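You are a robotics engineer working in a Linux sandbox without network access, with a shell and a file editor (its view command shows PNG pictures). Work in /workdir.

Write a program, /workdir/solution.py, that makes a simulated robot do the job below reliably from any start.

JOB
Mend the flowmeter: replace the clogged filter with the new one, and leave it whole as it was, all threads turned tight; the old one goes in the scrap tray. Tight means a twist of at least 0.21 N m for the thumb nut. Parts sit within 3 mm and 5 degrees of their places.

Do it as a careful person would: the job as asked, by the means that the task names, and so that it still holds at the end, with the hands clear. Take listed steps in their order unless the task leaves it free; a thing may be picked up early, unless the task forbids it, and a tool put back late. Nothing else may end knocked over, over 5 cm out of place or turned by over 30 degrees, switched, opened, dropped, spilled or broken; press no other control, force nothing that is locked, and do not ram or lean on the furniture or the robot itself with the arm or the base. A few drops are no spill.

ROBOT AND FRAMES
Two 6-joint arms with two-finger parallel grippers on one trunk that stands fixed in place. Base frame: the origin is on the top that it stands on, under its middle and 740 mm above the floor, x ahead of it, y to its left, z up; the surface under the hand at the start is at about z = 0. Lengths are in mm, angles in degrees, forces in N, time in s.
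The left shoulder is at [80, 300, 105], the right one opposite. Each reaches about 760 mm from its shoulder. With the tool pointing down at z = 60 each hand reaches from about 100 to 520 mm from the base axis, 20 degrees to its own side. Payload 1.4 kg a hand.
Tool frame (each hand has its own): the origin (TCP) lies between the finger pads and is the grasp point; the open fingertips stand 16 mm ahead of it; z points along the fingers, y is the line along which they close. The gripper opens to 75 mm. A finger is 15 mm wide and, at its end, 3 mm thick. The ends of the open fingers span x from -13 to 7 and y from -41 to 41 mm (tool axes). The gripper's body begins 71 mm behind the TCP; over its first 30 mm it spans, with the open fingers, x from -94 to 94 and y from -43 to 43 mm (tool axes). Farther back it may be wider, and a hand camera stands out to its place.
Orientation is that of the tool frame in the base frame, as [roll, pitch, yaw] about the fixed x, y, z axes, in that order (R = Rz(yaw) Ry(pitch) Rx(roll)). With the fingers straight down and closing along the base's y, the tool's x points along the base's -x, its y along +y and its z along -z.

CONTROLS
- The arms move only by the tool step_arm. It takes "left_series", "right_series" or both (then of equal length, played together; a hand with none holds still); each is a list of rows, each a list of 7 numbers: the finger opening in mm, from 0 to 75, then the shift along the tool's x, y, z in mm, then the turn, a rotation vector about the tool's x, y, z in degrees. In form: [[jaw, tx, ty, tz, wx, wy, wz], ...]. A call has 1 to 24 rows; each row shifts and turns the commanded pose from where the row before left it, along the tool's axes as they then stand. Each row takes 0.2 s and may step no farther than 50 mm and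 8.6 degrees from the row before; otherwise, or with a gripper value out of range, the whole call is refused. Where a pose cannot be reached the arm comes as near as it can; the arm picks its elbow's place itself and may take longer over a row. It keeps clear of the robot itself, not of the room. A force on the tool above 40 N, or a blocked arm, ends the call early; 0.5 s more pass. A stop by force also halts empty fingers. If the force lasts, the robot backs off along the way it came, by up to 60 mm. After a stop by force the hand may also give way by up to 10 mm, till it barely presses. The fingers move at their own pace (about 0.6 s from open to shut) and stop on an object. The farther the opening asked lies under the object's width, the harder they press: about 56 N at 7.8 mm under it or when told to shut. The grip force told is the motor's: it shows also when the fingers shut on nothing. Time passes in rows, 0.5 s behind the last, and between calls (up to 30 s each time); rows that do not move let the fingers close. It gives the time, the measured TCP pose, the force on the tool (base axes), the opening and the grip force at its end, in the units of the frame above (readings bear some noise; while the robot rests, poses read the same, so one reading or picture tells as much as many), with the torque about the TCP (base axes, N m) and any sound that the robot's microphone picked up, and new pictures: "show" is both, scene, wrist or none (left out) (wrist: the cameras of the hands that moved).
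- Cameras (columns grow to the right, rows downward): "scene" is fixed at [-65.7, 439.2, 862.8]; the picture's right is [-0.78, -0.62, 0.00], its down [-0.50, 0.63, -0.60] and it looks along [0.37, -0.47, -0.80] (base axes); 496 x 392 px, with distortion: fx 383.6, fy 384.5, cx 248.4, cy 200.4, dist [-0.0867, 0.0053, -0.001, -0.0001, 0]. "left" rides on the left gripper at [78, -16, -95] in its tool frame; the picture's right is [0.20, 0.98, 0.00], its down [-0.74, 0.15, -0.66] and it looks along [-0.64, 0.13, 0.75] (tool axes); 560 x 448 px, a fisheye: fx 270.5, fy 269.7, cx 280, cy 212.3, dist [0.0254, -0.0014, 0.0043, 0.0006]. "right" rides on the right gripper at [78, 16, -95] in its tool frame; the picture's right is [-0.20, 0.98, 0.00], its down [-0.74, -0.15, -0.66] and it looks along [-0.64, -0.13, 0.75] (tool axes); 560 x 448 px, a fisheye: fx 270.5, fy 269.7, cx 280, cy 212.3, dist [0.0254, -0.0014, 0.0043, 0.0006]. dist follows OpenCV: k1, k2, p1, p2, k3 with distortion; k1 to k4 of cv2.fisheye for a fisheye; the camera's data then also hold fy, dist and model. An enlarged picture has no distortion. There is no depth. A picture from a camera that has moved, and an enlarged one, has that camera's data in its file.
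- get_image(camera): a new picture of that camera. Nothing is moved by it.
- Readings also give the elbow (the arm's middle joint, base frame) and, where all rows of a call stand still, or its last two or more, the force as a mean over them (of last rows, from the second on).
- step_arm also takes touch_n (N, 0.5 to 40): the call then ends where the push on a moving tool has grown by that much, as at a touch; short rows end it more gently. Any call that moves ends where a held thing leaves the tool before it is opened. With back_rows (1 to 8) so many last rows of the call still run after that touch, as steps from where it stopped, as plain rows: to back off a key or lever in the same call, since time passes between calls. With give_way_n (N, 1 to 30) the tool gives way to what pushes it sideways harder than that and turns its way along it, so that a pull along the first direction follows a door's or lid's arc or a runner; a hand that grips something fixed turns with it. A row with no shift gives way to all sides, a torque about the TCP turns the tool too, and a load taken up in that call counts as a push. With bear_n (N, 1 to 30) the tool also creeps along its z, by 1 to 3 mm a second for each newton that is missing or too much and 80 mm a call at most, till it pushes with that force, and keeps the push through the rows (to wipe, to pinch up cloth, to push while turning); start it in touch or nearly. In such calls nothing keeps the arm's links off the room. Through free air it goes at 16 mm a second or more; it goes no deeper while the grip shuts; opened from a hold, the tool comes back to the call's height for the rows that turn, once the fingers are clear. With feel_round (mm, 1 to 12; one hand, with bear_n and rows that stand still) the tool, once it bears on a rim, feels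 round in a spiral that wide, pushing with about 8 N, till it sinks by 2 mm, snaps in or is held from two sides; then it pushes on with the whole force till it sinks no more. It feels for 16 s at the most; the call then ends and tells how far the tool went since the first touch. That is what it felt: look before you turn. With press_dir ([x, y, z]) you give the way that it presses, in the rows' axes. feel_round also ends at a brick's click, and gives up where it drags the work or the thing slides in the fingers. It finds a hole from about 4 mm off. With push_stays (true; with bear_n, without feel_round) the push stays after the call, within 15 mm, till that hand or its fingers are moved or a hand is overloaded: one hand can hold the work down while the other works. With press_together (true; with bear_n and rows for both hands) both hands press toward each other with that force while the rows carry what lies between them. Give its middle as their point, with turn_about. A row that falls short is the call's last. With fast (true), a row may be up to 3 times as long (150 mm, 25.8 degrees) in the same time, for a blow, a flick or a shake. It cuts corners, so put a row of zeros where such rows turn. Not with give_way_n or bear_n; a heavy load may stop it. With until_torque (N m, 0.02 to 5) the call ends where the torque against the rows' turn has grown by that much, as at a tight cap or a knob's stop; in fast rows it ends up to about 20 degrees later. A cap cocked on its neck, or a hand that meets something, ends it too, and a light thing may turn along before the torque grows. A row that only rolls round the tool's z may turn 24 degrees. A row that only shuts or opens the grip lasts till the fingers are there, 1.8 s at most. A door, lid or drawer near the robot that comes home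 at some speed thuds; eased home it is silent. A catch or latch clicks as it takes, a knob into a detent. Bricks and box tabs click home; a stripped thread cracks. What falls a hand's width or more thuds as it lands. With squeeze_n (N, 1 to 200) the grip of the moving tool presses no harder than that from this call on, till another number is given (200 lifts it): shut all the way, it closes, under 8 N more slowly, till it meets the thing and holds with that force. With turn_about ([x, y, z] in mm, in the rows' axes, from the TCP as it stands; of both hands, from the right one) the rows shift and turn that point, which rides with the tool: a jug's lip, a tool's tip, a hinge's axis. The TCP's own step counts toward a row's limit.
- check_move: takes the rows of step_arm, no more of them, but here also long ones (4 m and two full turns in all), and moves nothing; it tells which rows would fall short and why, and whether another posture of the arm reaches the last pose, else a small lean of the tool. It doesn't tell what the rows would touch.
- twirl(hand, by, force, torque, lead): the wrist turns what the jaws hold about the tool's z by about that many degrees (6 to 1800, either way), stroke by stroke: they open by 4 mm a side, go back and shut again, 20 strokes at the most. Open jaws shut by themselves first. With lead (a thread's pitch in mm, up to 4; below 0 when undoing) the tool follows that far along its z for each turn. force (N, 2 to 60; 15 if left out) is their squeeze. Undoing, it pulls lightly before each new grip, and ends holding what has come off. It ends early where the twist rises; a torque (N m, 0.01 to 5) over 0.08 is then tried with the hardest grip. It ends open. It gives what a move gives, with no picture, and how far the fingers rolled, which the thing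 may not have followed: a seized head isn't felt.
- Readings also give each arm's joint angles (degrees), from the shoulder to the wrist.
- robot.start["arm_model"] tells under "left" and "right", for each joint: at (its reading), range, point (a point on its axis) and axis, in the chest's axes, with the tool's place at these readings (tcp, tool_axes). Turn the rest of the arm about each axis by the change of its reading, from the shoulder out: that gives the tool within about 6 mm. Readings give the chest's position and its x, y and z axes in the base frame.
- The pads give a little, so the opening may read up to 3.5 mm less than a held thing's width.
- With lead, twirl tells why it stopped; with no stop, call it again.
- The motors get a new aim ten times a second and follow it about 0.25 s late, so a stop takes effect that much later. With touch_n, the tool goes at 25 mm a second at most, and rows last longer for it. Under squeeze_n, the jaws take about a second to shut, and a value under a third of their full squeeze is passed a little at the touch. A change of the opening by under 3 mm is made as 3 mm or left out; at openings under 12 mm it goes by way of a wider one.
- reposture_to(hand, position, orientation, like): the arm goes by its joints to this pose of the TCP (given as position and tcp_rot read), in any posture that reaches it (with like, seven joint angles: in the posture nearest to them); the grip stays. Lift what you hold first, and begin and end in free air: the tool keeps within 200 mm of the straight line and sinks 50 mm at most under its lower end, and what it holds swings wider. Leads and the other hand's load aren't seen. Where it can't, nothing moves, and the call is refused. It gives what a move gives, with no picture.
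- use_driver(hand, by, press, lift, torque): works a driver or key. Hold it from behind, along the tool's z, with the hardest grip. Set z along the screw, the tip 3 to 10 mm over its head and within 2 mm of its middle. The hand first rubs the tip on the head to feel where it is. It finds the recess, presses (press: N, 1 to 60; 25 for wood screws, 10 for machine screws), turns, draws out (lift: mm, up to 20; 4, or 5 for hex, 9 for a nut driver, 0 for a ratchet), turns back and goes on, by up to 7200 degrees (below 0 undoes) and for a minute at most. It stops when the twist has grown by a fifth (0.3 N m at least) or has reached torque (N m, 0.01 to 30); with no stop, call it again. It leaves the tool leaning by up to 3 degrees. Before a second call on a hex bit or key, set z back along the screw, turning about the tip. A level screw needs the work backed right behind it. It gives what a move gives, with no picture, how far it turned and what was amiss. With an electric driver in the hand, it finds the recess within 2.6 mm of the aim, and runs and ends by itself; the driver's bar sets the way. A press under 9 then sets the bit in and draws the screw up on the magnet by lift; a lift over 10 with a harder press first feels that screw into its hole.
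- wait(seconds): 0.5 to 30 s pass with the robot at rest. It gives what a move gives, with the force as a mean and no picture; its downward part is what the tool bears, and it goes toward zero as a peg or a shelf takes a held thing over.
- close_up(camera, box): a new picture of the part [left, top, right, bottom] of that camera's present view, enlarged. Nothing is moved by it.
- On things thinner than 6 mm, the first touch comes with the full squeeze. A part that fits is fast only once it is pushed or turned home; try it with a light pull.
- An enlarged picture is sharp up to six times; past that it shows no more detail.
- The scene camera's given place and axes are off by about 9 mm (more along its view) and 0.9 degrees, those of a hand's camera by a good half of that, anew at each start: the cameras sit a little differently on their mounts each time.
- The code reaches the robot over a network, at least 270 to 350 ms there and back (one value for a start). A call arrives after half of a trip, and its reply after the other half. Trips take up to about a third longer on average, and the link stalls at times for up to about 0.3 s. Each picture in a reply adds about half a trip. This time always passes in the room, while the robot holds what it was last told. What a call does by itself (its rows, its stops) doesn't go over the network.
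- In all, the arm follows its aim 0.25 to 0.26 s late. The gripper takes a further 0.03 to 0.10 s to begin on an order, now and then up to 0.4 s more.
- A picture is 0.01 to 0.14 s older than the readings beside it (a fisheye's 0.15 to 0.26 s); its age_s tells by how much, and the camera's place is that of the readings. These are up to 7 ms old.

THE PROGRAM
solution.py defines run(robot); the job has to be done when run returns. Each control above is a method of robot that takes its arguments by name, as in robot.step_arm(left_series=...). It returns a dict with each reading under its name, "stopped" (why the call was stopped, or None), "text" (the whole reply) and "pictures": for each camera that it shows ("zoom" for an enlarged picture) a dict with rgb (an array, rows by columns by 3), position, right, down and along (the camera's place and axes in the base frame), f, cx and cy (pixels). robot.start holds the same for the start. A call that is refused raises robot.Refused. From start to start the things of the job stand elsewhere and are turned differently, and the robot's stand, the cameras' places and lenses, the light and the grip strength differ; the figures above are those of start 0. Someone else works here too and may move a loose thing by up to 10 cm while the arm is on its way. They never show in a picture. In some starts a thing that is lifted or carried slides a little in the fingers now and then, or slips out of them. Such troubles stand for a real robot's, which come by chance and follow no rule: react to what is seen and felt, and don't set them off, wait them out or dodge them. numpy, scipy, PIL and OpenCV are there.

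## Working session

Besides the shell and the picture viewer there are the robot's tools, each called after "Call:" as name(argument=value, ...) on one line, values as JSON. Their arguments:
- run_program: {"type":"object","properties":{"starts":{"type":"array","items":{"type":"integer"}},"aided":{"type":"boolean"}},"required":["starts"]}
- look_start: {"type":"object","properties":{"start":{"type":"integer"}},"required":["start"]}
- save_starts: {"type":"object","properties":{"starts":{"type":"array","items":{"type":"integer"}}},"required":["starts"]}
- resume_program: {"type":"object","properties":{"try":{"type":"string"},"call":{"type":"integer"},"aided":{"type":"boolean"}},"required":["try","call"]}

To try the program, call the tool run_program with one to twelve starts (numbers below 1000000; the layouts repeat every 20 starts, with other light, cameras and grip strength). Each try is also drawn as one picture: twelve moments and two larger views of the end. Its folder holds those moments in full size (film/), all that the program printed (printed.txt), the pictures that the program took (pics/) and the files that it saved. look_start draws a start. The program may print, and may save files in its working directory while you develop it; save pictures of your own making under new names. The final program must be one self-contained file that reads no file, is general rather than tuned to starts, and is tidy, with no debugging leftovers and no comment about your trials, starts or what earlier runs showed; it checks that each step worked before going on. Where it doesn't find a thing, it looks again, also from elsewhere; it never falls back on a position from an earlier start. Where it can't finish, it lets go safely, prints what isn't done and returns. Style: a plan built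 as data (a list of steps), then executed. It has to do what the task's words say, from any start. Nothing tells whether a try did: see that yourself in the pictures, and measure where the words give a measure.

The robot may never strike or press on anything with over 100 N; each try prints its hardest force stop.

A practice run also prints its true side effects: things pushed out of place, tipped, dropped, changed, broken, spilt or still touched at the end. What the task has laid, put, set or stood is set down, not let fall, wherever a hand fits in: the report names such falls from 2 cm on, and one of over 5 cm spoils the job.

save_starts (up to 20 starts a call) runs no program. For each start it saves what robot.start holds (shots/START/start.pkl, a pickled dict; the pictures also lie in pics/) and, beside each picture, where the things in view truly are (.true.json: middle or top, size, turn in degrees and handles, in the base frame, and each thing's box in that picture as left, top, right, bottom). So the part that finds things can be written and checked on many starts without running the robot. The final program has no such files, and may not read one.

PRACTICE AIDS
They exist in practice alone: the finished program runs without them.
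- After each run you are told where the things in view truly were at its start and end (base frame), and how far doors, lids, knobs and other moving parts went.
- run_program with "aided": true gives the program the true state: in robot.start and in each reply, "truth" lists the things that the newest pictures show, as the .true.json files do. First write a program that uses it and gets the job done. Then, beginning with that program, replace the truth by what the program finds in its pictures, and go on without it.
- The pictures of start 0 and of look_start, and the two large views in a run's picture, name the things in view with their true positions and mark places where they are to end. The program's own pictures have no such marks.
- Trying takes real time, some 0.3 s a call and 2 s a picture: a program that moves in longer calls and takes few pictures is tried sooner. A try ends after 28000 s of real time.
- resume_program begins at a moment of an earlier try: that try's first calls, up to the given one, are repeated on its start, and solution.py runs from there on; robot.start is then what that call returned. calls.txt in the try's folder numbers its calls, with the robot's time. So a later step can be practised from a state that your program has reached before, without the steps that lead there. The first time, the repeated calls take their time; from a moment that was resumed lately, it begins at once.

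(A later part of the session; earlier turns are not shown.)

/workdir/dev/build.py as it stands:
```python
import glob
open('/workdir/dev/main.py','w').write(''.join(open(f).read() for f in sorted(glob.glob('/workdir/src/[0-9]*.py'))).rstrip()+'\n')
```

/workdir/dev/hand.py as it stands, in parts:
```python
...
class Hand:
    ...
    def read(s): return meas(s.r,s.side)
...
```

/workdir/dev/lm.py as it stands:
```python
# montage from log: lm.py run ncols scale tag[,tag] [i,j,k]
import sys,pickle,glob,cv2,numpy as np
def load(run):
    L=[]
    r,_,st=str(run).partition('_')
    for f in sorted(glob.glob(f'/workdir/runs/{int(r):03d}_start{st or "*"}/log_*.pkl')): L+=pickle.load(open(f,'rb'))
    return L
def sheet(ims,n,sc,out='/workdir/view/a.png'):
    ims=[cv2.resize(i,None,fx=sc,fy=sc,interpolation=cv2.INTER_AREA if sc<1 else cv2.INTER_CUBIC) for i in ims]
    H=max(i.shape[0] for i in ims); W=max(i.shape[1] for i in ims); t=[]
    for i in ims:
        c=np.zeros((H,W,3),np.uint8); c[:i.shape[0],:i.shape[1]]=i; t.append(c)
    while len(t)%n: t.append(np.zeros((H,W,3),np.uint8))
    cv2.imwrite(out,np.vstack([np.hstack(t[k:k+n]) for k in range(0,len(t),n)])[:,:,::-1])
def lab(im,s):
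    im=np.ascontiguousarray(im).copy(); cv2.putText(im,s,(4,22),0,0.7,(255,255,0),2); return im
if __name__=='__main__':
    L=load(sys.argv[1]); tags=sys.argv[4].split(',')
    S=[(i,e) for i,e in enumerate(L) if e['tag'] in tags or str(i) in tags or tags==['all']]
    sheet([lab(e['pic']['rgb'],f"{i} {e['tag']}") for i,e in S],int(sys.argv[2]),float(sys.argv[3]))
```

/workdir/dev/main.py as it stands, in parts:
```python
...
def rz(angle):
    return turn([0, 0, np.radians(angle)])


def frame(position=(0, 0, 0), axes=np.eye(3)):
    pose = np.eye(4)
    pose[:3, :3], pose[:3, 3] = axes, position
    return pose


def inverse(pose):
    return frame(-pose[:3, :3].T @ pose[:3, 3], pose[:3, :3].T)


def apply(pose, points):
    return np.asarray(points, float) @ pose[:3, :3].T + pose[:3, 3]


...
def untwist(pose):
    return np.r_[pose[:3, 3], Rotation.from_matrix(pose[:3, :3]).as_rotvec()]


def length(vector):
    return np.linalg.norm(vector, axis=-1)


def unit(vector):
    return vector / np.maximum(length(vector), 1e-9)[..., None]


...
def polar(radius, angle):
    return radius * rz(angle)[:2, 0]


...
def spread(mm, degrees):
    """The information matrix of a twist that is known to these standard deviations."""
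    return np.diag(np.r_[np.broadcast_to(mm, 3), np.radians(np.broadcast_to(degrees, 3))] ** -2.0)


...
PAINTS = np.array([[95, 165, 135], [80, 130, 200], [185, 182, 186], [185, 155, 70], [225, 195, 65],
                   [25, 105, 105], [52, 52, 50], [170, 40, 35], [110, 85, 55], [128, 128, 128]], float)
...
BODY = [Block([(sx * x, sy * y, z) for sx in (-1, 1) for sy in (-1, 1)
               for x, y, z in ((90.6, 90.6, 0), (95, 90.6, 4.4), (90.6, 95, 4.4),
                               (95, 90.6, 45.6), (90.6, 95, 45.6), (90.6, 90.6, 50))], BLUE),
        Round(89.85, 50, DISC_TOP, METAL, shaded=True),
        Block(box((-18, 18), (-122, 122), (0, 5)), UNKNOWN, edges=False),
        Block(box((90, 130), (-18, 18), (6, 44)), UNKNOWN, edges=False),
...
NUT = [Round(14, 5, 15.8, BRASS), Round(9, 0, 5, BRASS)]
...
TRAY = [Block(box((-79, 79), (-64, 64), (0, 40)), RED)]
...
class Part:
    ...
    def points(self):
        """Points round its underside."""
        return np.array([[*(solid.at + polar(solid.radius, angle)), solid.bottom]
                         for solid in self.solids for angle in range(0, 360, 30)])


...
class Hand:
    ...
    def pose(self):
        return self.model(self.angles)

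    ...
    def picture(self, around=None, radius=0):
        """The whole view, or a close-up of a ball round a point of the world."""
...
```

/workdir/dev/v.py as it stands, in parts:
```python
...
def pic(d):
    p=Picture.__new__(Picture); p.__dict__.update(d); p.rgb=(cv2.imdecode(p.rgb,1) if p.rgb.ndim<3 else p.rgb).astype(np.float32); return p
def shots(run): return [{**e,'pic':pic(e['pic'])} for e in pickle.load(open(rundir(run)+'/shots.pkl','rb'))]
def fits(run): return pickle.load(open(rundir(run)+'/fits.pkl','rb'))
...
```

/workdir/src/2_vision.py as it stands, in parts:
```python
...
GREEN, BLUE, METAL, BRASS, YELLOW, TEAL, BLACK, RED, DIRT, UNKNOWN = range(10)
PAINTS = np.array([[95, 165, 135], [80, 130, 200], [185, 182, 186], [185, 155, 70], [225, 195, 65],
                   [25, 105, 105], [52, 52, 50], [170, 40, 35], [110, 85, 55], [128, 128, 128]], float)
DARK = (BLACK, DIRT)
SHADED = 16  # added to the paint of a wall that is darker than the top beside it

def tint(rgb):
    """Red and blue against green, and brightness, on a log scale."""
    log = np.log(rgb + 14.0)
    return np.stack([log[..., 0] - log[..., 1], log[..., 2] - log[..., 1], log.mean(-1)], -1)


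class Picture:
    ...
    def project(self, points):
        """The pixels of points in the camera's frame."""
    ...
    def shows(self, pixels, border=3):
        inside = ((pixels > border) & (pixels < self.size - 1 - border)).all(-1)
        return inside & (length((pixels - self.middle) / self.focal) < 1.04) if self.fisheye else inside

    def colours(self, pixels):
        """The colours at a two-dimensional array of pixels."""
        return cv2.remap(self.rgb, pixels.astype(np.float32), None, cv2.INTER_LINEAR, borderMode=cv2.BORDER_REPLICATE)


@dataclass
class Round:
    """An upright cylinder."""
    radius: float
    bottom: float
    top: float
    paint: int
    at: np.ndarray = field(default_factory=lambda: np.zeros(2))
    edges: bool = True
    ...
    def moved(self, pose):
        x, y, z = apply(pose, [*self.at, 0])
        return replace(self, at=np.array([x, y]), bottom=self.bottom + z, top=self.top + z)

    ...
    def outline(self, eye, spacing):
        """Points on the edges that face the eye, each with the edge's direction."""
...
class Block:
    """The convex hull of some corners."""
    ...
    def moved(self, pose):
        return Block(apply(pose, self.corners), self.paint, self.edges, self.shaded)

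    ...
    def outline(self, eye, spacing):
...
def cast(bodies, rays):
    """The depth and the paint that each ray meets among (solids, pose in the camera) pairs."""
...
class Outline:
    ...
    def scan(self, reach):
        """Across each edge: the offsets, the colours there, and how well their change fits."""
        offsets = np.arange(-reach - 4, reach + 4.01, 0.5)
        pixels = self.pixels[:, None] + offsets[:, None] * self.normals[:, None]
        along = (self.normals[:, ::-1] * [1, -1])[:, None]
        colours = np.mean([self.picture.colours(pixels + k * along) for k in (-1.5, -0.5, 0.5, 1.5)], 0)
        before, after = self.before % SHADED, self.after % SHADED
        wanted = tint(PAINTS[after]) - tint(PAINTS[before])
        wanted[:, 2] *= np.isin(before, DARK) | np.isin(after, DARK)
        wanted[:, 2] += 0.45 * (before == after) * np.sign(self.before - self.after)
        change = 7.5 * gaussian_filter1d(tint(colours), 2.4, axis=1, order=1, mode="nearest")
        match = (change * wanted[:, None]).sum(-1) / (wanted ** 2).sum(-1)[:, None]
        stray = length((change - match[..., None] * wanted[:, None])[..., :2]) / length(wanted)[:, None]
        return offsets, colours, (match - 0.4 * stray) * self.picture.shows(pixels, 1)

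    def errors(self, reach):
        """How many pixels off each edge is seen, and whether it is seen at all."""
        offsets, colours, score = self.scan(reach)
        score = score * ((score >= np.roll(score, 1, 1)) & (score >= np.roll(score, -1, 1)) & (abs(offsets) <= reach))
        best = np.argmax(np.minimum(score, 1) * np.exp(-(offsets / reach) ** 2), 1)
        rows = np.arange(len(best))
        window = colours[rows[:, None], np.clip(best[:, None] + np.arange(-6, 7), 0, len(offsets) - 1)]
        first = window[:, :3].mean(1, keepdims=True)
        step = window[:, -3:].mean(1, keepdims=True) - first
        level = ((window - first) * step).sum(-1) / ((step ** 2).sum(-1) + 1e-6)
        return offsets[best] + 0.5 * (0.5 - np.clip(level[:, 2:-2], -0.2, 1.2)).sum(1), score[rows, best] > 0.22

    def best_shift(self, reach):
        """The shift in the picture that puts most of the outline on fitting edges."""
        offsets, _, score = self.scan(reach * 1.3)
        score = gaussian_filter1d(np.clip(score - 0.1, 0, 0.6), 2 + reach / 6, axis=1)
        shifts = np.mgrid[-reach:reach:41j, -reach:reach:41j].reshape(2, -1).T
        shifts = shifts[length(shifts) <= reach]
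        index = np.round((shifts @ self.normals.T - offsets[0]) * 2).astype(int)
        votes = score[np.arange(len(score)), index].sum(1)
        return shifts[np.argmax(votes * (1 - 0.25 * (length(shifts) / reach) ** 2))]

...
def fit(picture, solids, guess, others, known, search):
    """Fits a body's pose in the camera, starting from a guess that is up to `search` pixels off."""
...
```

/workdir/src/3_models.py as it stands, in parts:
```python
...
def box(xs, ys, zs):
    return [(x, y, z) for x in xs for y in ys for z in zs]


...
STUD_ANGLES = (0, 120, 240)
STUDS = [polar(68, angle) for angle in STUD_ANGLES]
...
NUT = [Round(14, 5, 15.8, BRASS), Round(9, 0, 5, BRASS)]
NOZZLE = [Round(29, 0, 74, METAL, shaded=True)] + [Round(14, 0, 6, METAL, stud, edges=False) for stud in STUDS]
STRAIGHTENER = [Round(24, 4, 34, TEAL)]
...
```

View /workdir/view/a.png

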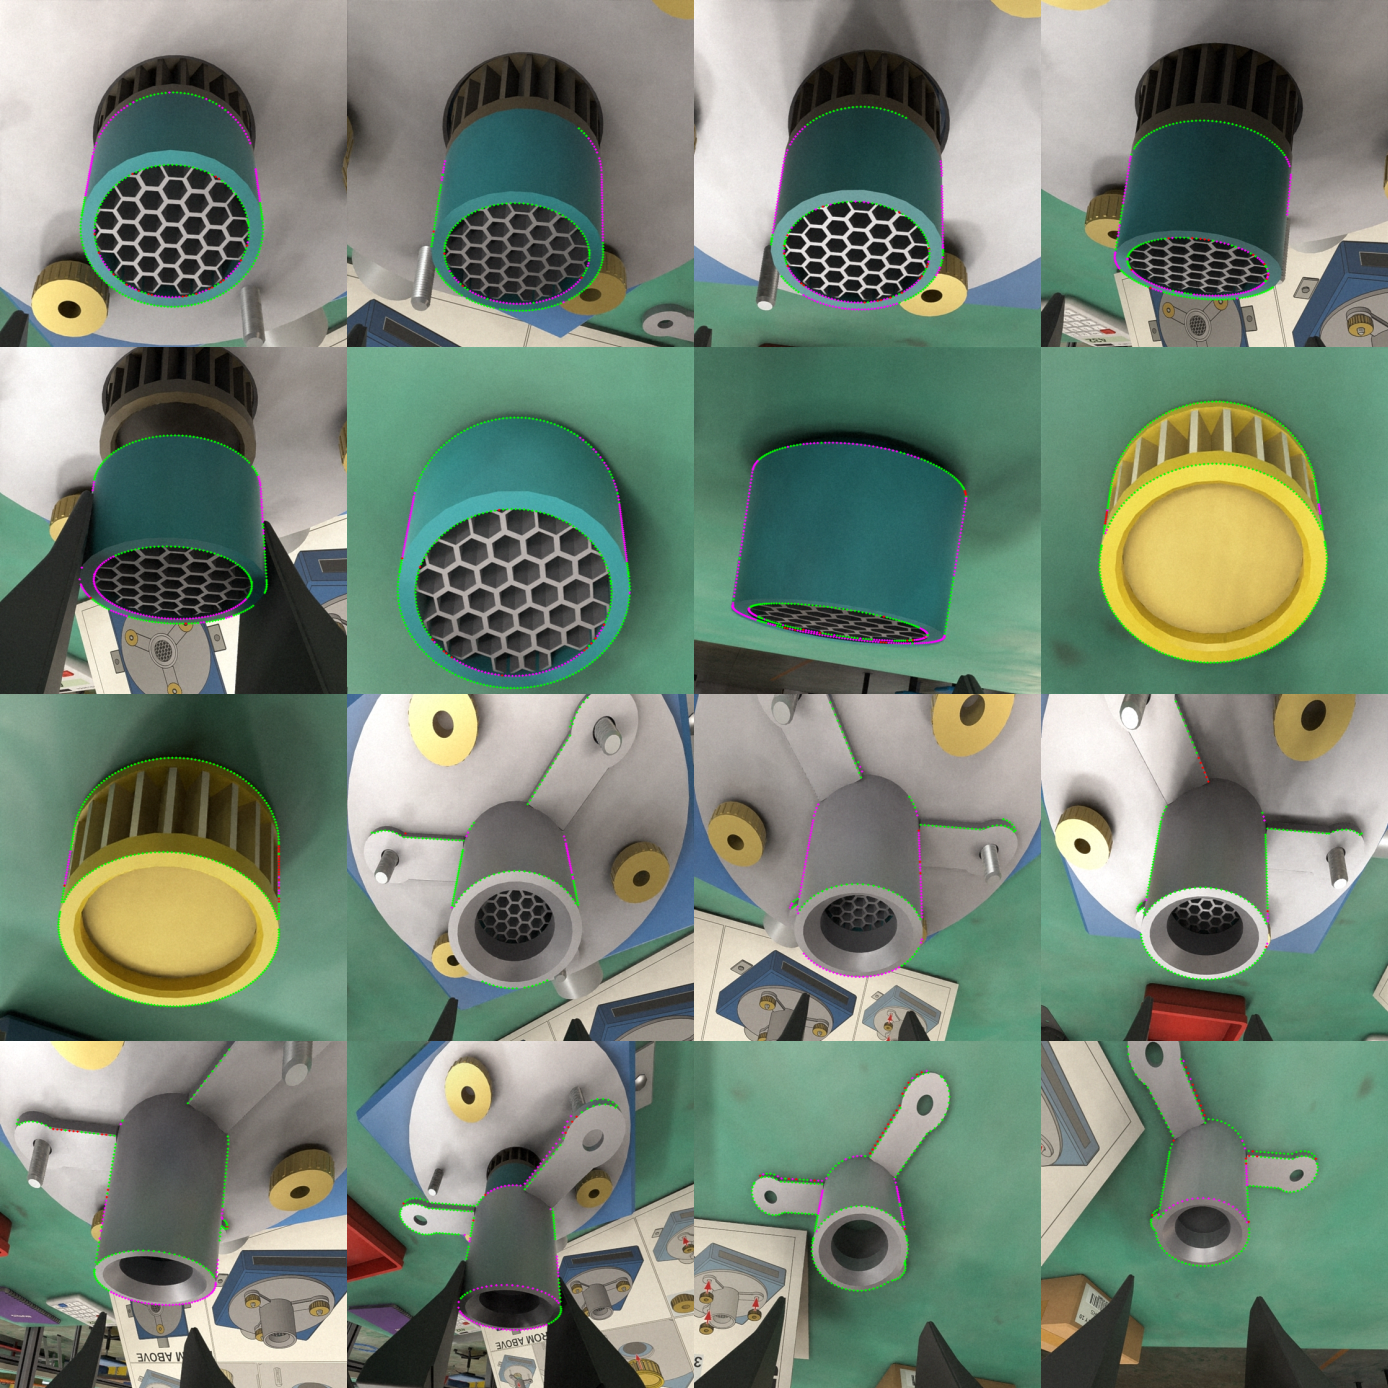

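```bash
cd /workdir; python3 - <<'EOF'
s=open('src/2_vision.py').read()
s=s.replace('''        return offsets, colours, (match - 0.4 * stray) * self.picture.shows(pixels, 1)''','''        score = np.clip(match - 0.3 * stray, -0.15, 1) + 0.5 * np.tanh(length(change) / 0.3)
        return offsets, colours, score * self.picture.shows(pixels, 1)''')
s=s.replace("np.argmax(np.minimum(score, 1) * np.exp","np.argmax(score * np.exp")
s=s.replace("score[rows, best] > 0.22","score[rows, best] > 0.25")
s=s.replace("np.clip(score - 0.1, 0, 0.6)","np.clip(score - 0.2, 0, 0.9)")
open('src/2_vision.py','w').write(s)
s=open('src/3_models.py').read()
a=s.index('NOZZLE = ['); b=s.index('TRAY = ')
s=s[:a]+'''NOZZLE = [Round(29, 0, 74, METAL, shaded=True)] + [Round(14, 0, 6, METAL, stud, shaded=True) for stud in STUDS]
NOZZLE += [Block(box((25, 60), (-11.2, 11.2), (0, 6)), METAL, shaded=True).moved(frame(axes=rz(angle)))
           for angle in STUD_ANGLES]
STRAIGHTENER = [Round(24, 4, 34, TEAL, shaded=True), Round(20.3, 30, 34.02, METAL)]
NEW_FILTER = [Round(24, 0.6, 27.2, YELLOW, shaded=True)]
OLD_FILTER = [Round(24, 0.6, 27.2, DIRT, shaded=True)]
'''+s[b:]
open('src/3_models.py','w').write(s)
EOF
python3 dev/build.py; cd dev; python3 dims2.py; python3 - <<'EOF'
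from v import *
for run in ('17_18','17_7'):
  R=[]
  for i,e in enumerate(fits(run)):
    def fix(S):
        return [Block(s.corners,s.paint,s.edges) if isinstance(s,Block) else s for s in S]
    r=fit(pic(e['pic']),fix(e['solids']),e['guess'],[(fix(s),T) for s,T in e['others']],e['known'],e['search']); d=untwist(inverse(e['fit'].pose)@r.pose)
    R.append((e['who'],e['fit'].share,r.share,length(d[:3]),np.degrees(length(d[3:]))))
  for w in sorted({r[0] for r in R}):
    X=np.array([r[1:] for r in R if r[0]==w]); print(run,w,X.mean(0),X.max(0),X.min(0)[:2])
EOF
```

```text
mad 0.27 {'h': 34.08, 'ri': 20.39} [0.02 0.01]
0.94 318 [-0.06  0.01 -0.78] [ 0.07 -0.03  0.  ]
0.97 263 [ 0.78  1.2  -0.96] [ 0.23 -0.22  0.  ]
0.96 278 [-0.06  0.26 -0.37] [-0.13 -0.02 -0.  ]
0.99 280 [ 0.19  0.06 -0.46] [-0.   -0.25  0.  ]
0.97 315 [-0.2   0.29  0.33] [0.21 0.25 0.  ]
0.95 416 [-0.86 -0.68  0.5 ] [-0.01 -0.63 -0.  ]
0.97 432 [-0.76  0.38  0.14] [ 0.29 -0.41  0.01]
mad 0.26 {'h': 26.67} [0.05]
0.96 312 [ 0.53 -0.37  0.52] [-0.11 -0.37 -0.  ]
0.91 298 [-1.79 -1.16  0.52] [-0.25 -0.06 -0.  ]
mad 0.22 {'h': 74.02, 'r': 14.03, 't': 5.86, 'w': 11.27} [0.1  0.03 0.08 0.03]
0.88 173 [ 0.14 -0.43 -0.35] [ 0.08 -0.18  0.06]
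0.64 151 [ 0.29  0.3  -0.19] [ 0.3  -0.09  0.  ]
0.91 184 [-0.15 -0.63 -0.4 ] [-0.21 -0.03  0.1 ]
0.84 183 [ 0.07 -0.24 -0.15] [ 0.06 -0.15  0.07]
0.87 212 [-0.42 -0.44  0.05] [ 0.57  0.62 -0.06]
0.85 222 [-1.37 -0.19  0.39] [ 0.19 -0.2  -0.59]
0.80 192 [-1.18  0.4   0.6 ] [ 0.23 -0.14 -0.55]
17_18 calibrate_mount [0.93 0.95 0.02 0.02] [0.93 0.95 0.02 0.03] [0.92 0.94]
17_18 check_hold [0.87 0.9  0.12 0.15] [0.92 0.93 0.4  0.34] [0.81 0.88]
17_18 look_at_meter [0.83 0.88 0.07 0.05] [0.96 0.97 0.19 0.16] [0.67 0.74]
17_18 sight [0.79 0.85 0.07 0.19] [0.84 0.87 0.29 0.48] [0.74 0.8 ]
17_7 calibrate_mount [0.9  0.97 0.07 0.03] [0.9  0.97 0.07 0.05] [0.89 0.96]
17_7 look_at_meter [0.82 0.86 0.09 0.06] [0.91 0.93 0.3  0.1 ] [0.71 0.79]
17_7 sight [0.95 1.   0.02 0.05] [0.95 1.   0.02 0.05] [0.95 1.  ]
```

View /workdir/view/a.png

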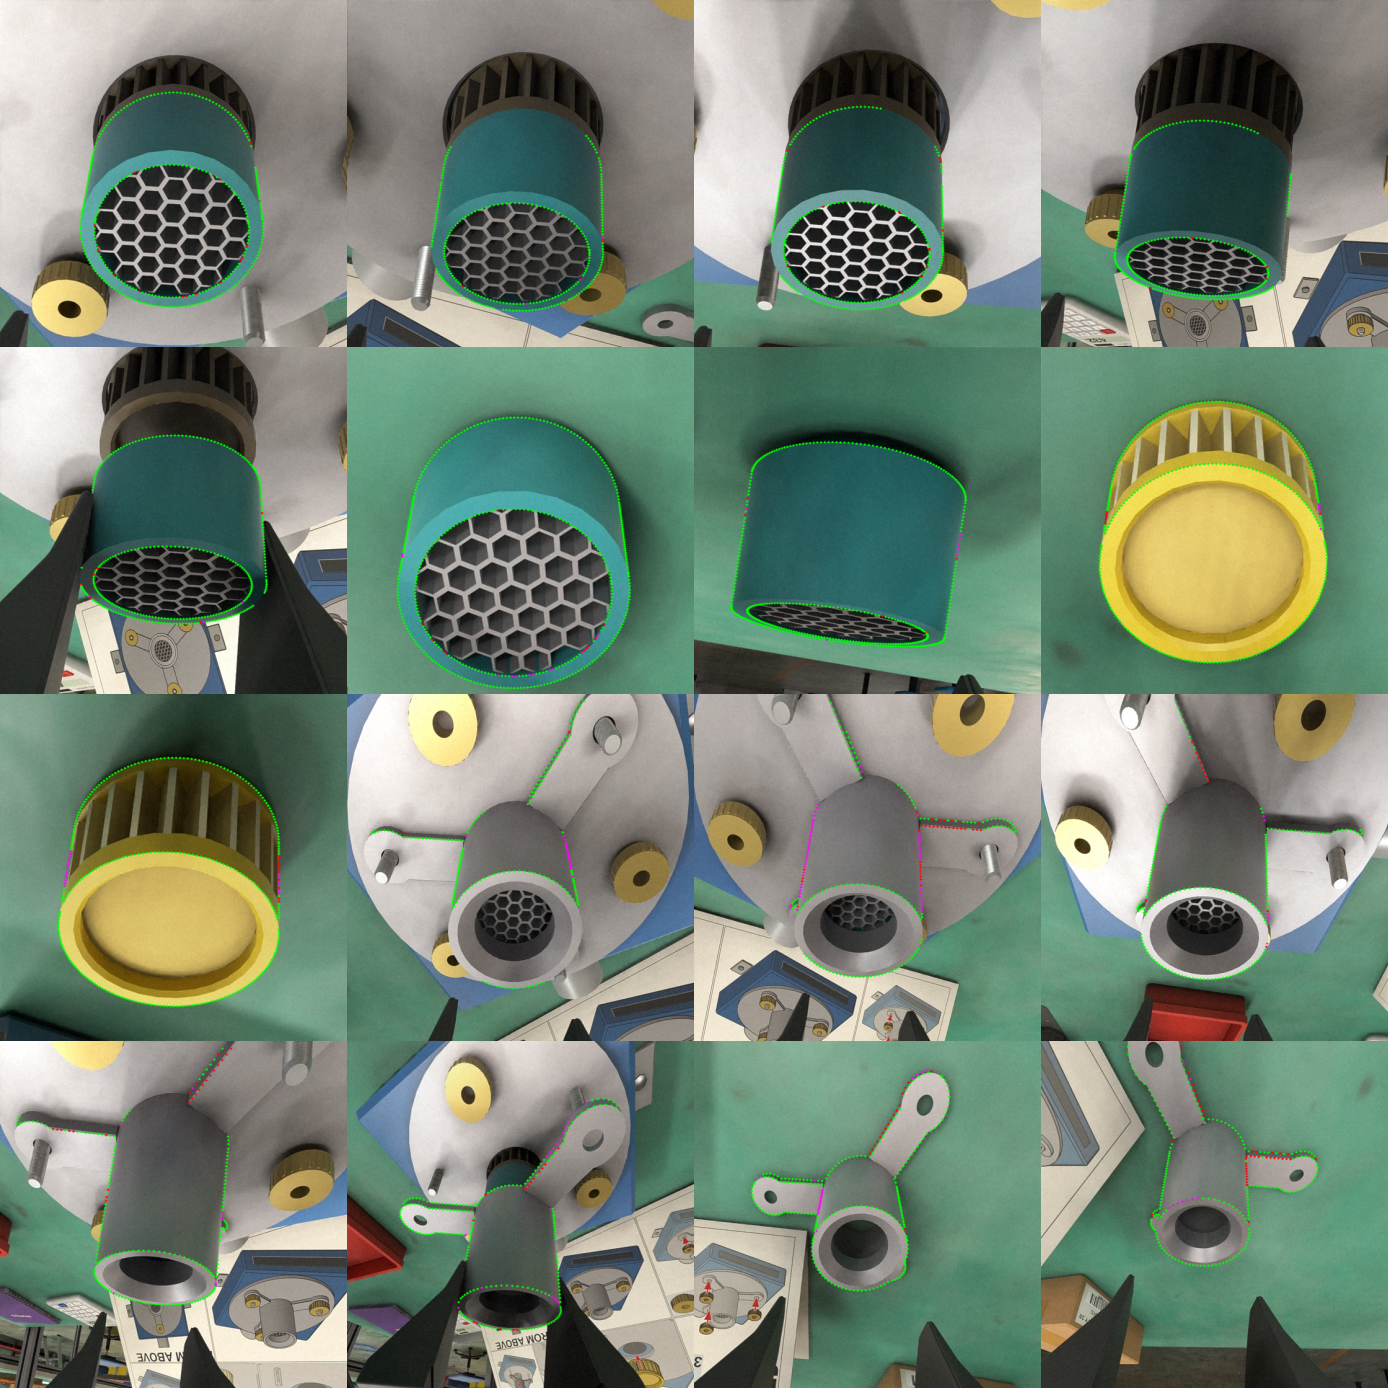

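```bash
cd /workdir/dev; python3 - <<'EOF'
from v import *
import json
C={}
ims=[]
for s in range(20):
    r=pickle.load(open(f'../shots/{s}/start.pkl','rb')); tr={t['name']:t for t in json.load(open(glob.glob(f'../shots/{s}/pics/*scene.true.json')[0]))['things']}
    p=Picture(r['pictures']['scene']); V=inverse(p.pose); m=np.array(tr['inlet nozzle']['centre'])-[17,0,93]
    def col(X): return np.median(tint(p.colours(p.project(apply(V,X))[None])[0]),0)
    g=np.array([[*polar(165,a),0] for a in range(0,360,10)])+m
    C.setdefault('green',[]).append(col(g))
    C.setdefault('blue',[]).append(col(np.array([[*polar(112,a),48] for a in (45,135,225,315)])+m))
    C.setdefault('disc',[]).append(col(np.array([[*polar(65,a),56] for a in (50,60,70,170,180,190,290,300,310)])+m))
    if 'scrap tray' in tr: C.setdefault('red',[]).append(col(np.array(box((-30,0,30),(-30,0,30),[0]))+tr['scrap tray']['centre']))
    if 'new filter' in tr: C.setdefault('yellow',[]).append(col(np.array(box((-5,0,5),(-5,0,5),[5]))+tr['new filter']['centre']))
    if s in (0,2,5,11,14,15): ims.append(cv2.resize(p.rgb.astype(np.uint8),None,fx=.9,fy=.9))
for k,v in C.items(): v=np.array(v); print(k,np.percentile(v,[0,15,50,85,100],axis=0).T)
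print(tint(PAINTS))
e=shots(18)[4]['pic'].rgb.astype(np.uint8)[90:210,30:190]
ims.append(cv2.resize(e,None,fx=2.8,fy=2.8,interpolation=cv2.INTER_CUBIC))
e=pickle.load(open('../shots/8/start.pkl','rb'))['pictures']['right']['rgb']; ims.append(cv2.resize(e,None,fx=.79,fy=.79))
e=pickle.load(open('../shots/7/start.pkl','rb'))['pictures']['right']['rgb']; ims.append(cv2.resize(e,None,fx=.79,fy=.79))
sheet(ims,3,1)
EOF
```

```text
green [[-0.42 -0.38 -0.33 -0.26  0.  ]
 [-0.23 -0.19 -0.16 -0.11 -0.02]
 [ 4.74  4.96  5.05  5.11  5.18]]
blue [[-0.49 -0.34 -0.29 -0.17 -0.04]
 [-0.06  0.01  0.23  0.29  0.33]
 [ 4.67  4.88  5.04  5.16  5.26]]
disc [[-0.04  0.    0.04  0.06  0.09]
 [-0.07 -0.05 -0.01  0.03  0.05]
 [ 5.07  5.16  5.32  5.48  5.51]]
red [[ 0.02  0.04  0.83  0.97  1.03]
 [-0.21 -0.18 -0.09 -0.05 -0.01]
 [ 4.25  4.61  4.78  4.96  5.51]]
yellow [[-0.19 -0.01  0.05  0.09  0.17]
 [-0.78 -0.64 -0.46 -0.4   0.01]
 [ 4.34  4.91  5.31  5.44  5.57]]
[[-0.5  -0.18  4.96]
 [-0.43  0.4   4.96]
 [ 0.02  0.02  5.29]
 [ 0.16 -0.7   4.95]
 [ 0.13 -0.97  5.06]
 [-1.12  0.    4.41]
 [ 0.   -0.03  4.18]
 [ 1.23 -0.1   4.37]
 [ 0.23 -0.36  4.55]
 [ 0.    0.    4.96]]
```

View /workdir/view/a.png

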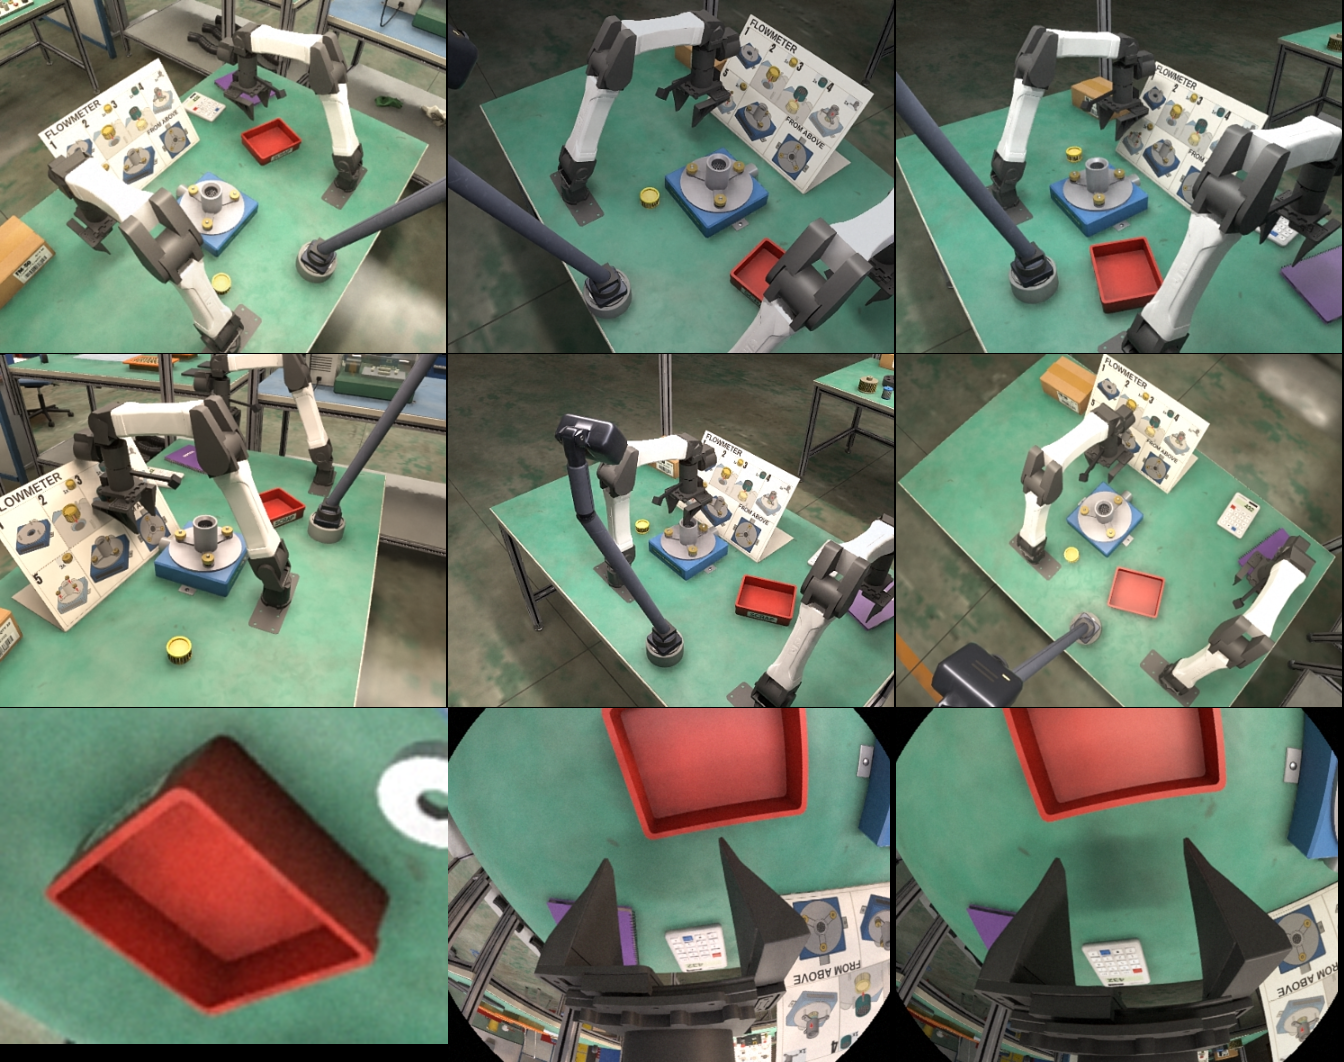

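```bash
cd /workdir; python3 - <<'EOF'
s=open('src/2_vision.py').read()
s=s.replace('''        return cv2.remap(self.rgb, pixels.astype(np.float32), None, cv2.INTER_LINEAR, borderMode=cv2.BORDER_REPLICATE)
''','''        return cv2.remap(self.rgb, pixels.astype(np.float32), None, cv2.INTER_LINEAR, borderMode=cv2.BORDER_REPLICATE)

    def paints(self, points):
        """The paint that shows at each of a two-dimensional array of points in the camera's frame."""
        pixels = self.project(points)
        seen = tint(self.colours(pixels))
        colour, bright = length(seen[..., :2]), seen[..., 2] > 4.3
        paints = HUES[np.argmax(seen[..., :2] @ unit(tint(PAINTS[HUES])[:, :2]).T, -1)]
        paints = np.where(colour > np.where(bright, 0.14, 0.22), paints, np.where(bright, METAL, DIRT))
        return np.where(self.shows(pixels) & (points[..., 2] > 0.3 * length(points)), paints, UNKNOWN)
''')
s=s.replace('''DARK = (BLACK, DIRT)
''','''HUES = np.array([GREEN, BLUE, YELLOW, TEAL, RED, DIRT])
DARK = (BLACK, DIRT)
''')
s=s.replace("PAINTS = np.array([[95, 165, 135]","PAINTS = np.array([[100, 165, 130]")
s+='''# ---------------------------------------------------------------- searching the table

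CELL = 5
GRID = np.mgrid[-650:651:CELL, -650:651:CELL].transpose(1, 2, 0).astype(float)


def from_above(solids, places):
    """The height and the paint of what is uppermost at each place."""
    eye = 1e5
    rays = unit(np.c_[places.reshape(-1, 2), np.full(places.size // 2, -eye)])
    depth, paint = cast([(solids, frame([0, 0, -eye]))], rays)
    return np.maximum(eye + depth * rays[:, 2], 0).reshape(places.shape[:-1]), (paint % SHADED).reshape(places.shape[:-1])


def likely_poses(picture, view, solids, yaws, ground, allowed):
    """The poses, best first, at which a standing body would show its colours amid those of the ground."""
    floor, backdrop = ground
    reach = int(max(abs(solid.outline(np.array([0, 0, 999]), 5)[:, :2]).max() for solid in solids) * 1.3 / CELL) + 4
    middle = slice(len(GRID) // 2 - reach, len(GRID) // 2 + reach + 1)
    layers, scores = {}, []

    def share(mask, paint, height):
        if (paint, height) not in layers:
            seen = picture.paints(apply(view, np.dstack([GRID, floor + height])))
            layers[paint, height] = seen == (backdrop if paint == GREEN else YELLOW if paint == BRASS else paint)
        return cv2.filter2D(layers[paint, height].astype(np.float32), -1, mask / mask.sum(), borderType=cv2.BORDER_CONSTANT)

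    for yaw in yaws:
        height, paint = from_above([solid.moved(frame(axes=rz(yaw))) for solid in solids], GRID[middle, middle])
        around = cv2.dilate(np.uint8(paint != GREEN), np.ones((9, 9))) & (paint == GREEN)
        height = np.round(height / 12) * 12
        score = share(around, GREEN, 0)
        for own in set(paint.ravel()) - {GREEN, UNKNOWN}:
            score = score * sum(share(mask, own, z) * mask.sum() for z in set(height[paint == own])
                                for mask in [(paint == own) & (height == z)]) / (paint == own).sum()
        scores.append(score * allowed)
    best, poses = np.max(scores, 0), []
    while best.max() > 0.08 and len(poses) < 3:
        cell = np.unravel_index(best.argmax(), best.shape)
        poses.append(frame([*GRID[cell], floor[cell]], rz(yaws[np.argmax([score[cell] for score in scores])])))
        best[length(GRID - GRID[cell]) < reach * CELL] = 0
    return poses


class Camera:
    def __init__(self, robot, name):
        self.robot, self.name = robot, name
        self.lens = Picture(robot.start["pictures"][name])
        self.mount = inverse(self.lens.pose)

    @property
    def view(self):
        """The world in the camera's frame."""
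        return self.mount

    def riders(self, *but):
        """The bodies that move with the camera."""
        return []

    def picture(self, around=None, radius=0):
        """The whole view, or a close-up of a ball round a point of the world."""
        if around is None:
            return Picture(self.robot.get_image(camera=self.name)["pictures"][self.name])
        point = apply(self.view, around)
        half = np.clip(radius * self.lens.focal[0] / length(point), 30, 170)
        middle = np.clip(self.lens.project(point), half, self.lens.size - half)
        return self.close_up([*(middle - half), *(middle + half)])

    def close_up(self, corners):
        return Picture(self.robot.close_up(camera=self.name, box=[int(v) for v in corners])["pictures"]["zoom"])


'''
open('src/2_vision.py','w').write(s)
EOF
python3 dev/build.py; cd dev; cat > t10.py <<'EOF'
from v import *
import json,time
WH=BODY+[s.moved(frame([0,0,56])) for s in NOZZLE]+[s.moved(frame([*a,62])) for a in STUDS for s in NUT]
for s in range(20):
    r=pickle.load(open(f'../shots/{s}/start.pkl','rb')); tr={t['name']:t for t in json.load(open(glob.glob(f'../shots/{s}/pics/*scene.true.json')[0]))['things']}
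    p=Picture(r['pictures']['scene']); V=inverse(p.pose); m=np.array(tr['inlet nozzle']['centre'])-[17,0,93]
    ground=(0*GRID[...,0],GREEN); allowed=(GRID[...,0]>80)&(GRID[...,0]<560); out=[]; t0=time.time()
    for name,S,yaws,c in (('meter',WH,range(0,90,15),m),('scrap tray',TRAY,range(0,180,15),0),('new filter',NEW_FILTER,[0],0)):
        if name in tr: c=np.array(tr[name]['centre'])
        elif name!='meter': c=np.zeros(3)
        P=likely_poses(p,V,S,yaws,ground,allowed); o=[]
        for T in P:
            f=fit(p,S,V@T,[],spread([20,20,8],[1,1,10]),10); o.append('%3.0f/%3.0f %.2f %d'%(length(T[:2,3]-c[:2]),length((p.pose@f.pose)[:2,3]-c[:2]),f.share,f.count))
        out.append(name[-5:]+' '+', '.join(o))
    print(s,'%.1fs'%(time.time()-t0),' | '.join(out))
EOF
python3 t10.py
```

```text
0 0.7s meter  25/ 28 0.74 86 |  tray  27/  8 0.38 16, 113/100 0.07 3, 144/140 0.15 7 | ilter  29/ 29 1.00 16, 453/465 0.53 9, 478/496 0.50 9
1 0.5s meter  |  tray  26/ 19 0.94 47, 137/148 0.15 7, 106/111 0.12 6 | ilter 
2 0.6s meter  10/  6 0.97 133 |  tray  50/ 59 0.18 11, 132/126 0.11 7 | ilter  11/ 10 0.95 19,  60/ 52 0.22 4, 141/152 0.37 7
3 0.6s meter   7/  4 0.96 124 |  tray  11/ 27 0.64 42, 117/126 0.24 15, 109/104 0.09 6 | ilter  20/ 13 0.95 18,  37/  4 0.95 18
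4 0.6s meter   5/  3 0.93 111 |  tray 291/317 0.15 7,  62/ 68 0.28 14 | ilter  18/  6 1.00 18,  32/  3 1.00 18,  77/ 93 0.44 8
5 0.7s meter  11/ 15 0.95 121 |  tray  12/ 15 0.79 52, 380/395 0.20 8, 130/127 0.21 13 | ilter  10/ 11 0.94 17,  42/  4 0.94 17, 266/303 0.47 9
6 0.6s meter  |  tray  16/ 13 0.31 19, 312/306 0.27 12, 113/102 0.28 17 | ilter  20/ 18 1.00 21,  46/ 33 0.33 7,  52/ 25 1.00 20
7 0.6s meter  20/ 19 0.95 138 |  tray  45/ 33 0.60 30,  80/ 78 0.17 8, 128/123 0.12 6 | ilter   8/ 15 0.57 12, 754/768 0.43 9, 451/458 0.32 6
8 0.7s meter  11/ 12 0.94 126 |  tray  15/ 18 0.20 14, 127/121 0.16 11 | ilter   8/ 10 1.00 20,  47/ 43 0.45 9, 169/166 0.38 8
9 0.5s meter  16/ 15 0.88 112 |  tray  57/ 64 0.10 6 | ilter  16/ 13 1.00 20,  45/ 14 1.00 20, 130/145 0.53 10
10 0.6s meter  16/ 12 0.96 128 |  tray 277/286 0.18 8,  50/ 46 0.44 29, 217/189 0.29 19 | ilter   7/ 19 1.00 18,  53/ 32 1.00 18, 304/316 0.48 10
11 0.7s meter  11/ 10 0.84 117 |  tray  30/ 23 0.24 11, 438/436 0.47 17, 385/405 0.42 17 | ilter 937/964 0.55 11,  14/  5 0.96 25, 958/940 0.25 5
12 0.6s meter  10/ 14 0.72 104 |  tray 444/478 0.60 25,  44/  8 0.62 32, 118/110 0.09 5 | ilter  15/ 13 0.60 12, 794/778 0.41 9
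13 0.6s meter  10/ 12 0.72 106 |  tray  33/ 41 0.59 39 | ilter  27/ 12 1.00 21,  25/ 10 1.00 21, 330/358 0.42 8
14 0.6s meter  |  tray  12/ 15 0.98 45, 296/272 0.33 15, 109/124 0.17 8 | ilter  19/ 16 1.00 20, 332/357 0.35 7,  59/ 19 0.85 17
15 0.7s meter  18/ 13 0.86 98 |  tray  16/ 15 0.77 34, 124/128 0.12 5, 115/118 0.10 4 | ilter  16/ 16 1.00 12, 748/749 0.22 4, 808/824 0.17 3
16 0.8s meter  11/ 13 0.91 109 |  tray 283/303 0.22 11,  65/ 75 0.22 11 | ilter  22/ 12 1.00 19,  39/ 14 1.00 19
17 0.7s meter  10/ 11 0.88 112 |  tray  32/ 35 0.40 20, 119/119 0.08 4, 147/145 0.04 2 | ilter  12/ 13 1.00 12
18 0.8s meter  32/ 35 0.97 111 |  tray 329/342 0.49 20, 100/110 0.28 15, 235/230 0.21 11 | ilter  37/ 36 1.00 20,  87/ 42 1.00 20, 447/460 0.61 11
19 0.8s meter  18/  7 0.93 125 |  tray  20/ 33 0.56 35, 104/110 0.05 3, 131/142 0.32 19 | ilter   9/ 21 1.00 19,  53/ 32 1.00 19, 136/137 0.33 6
```

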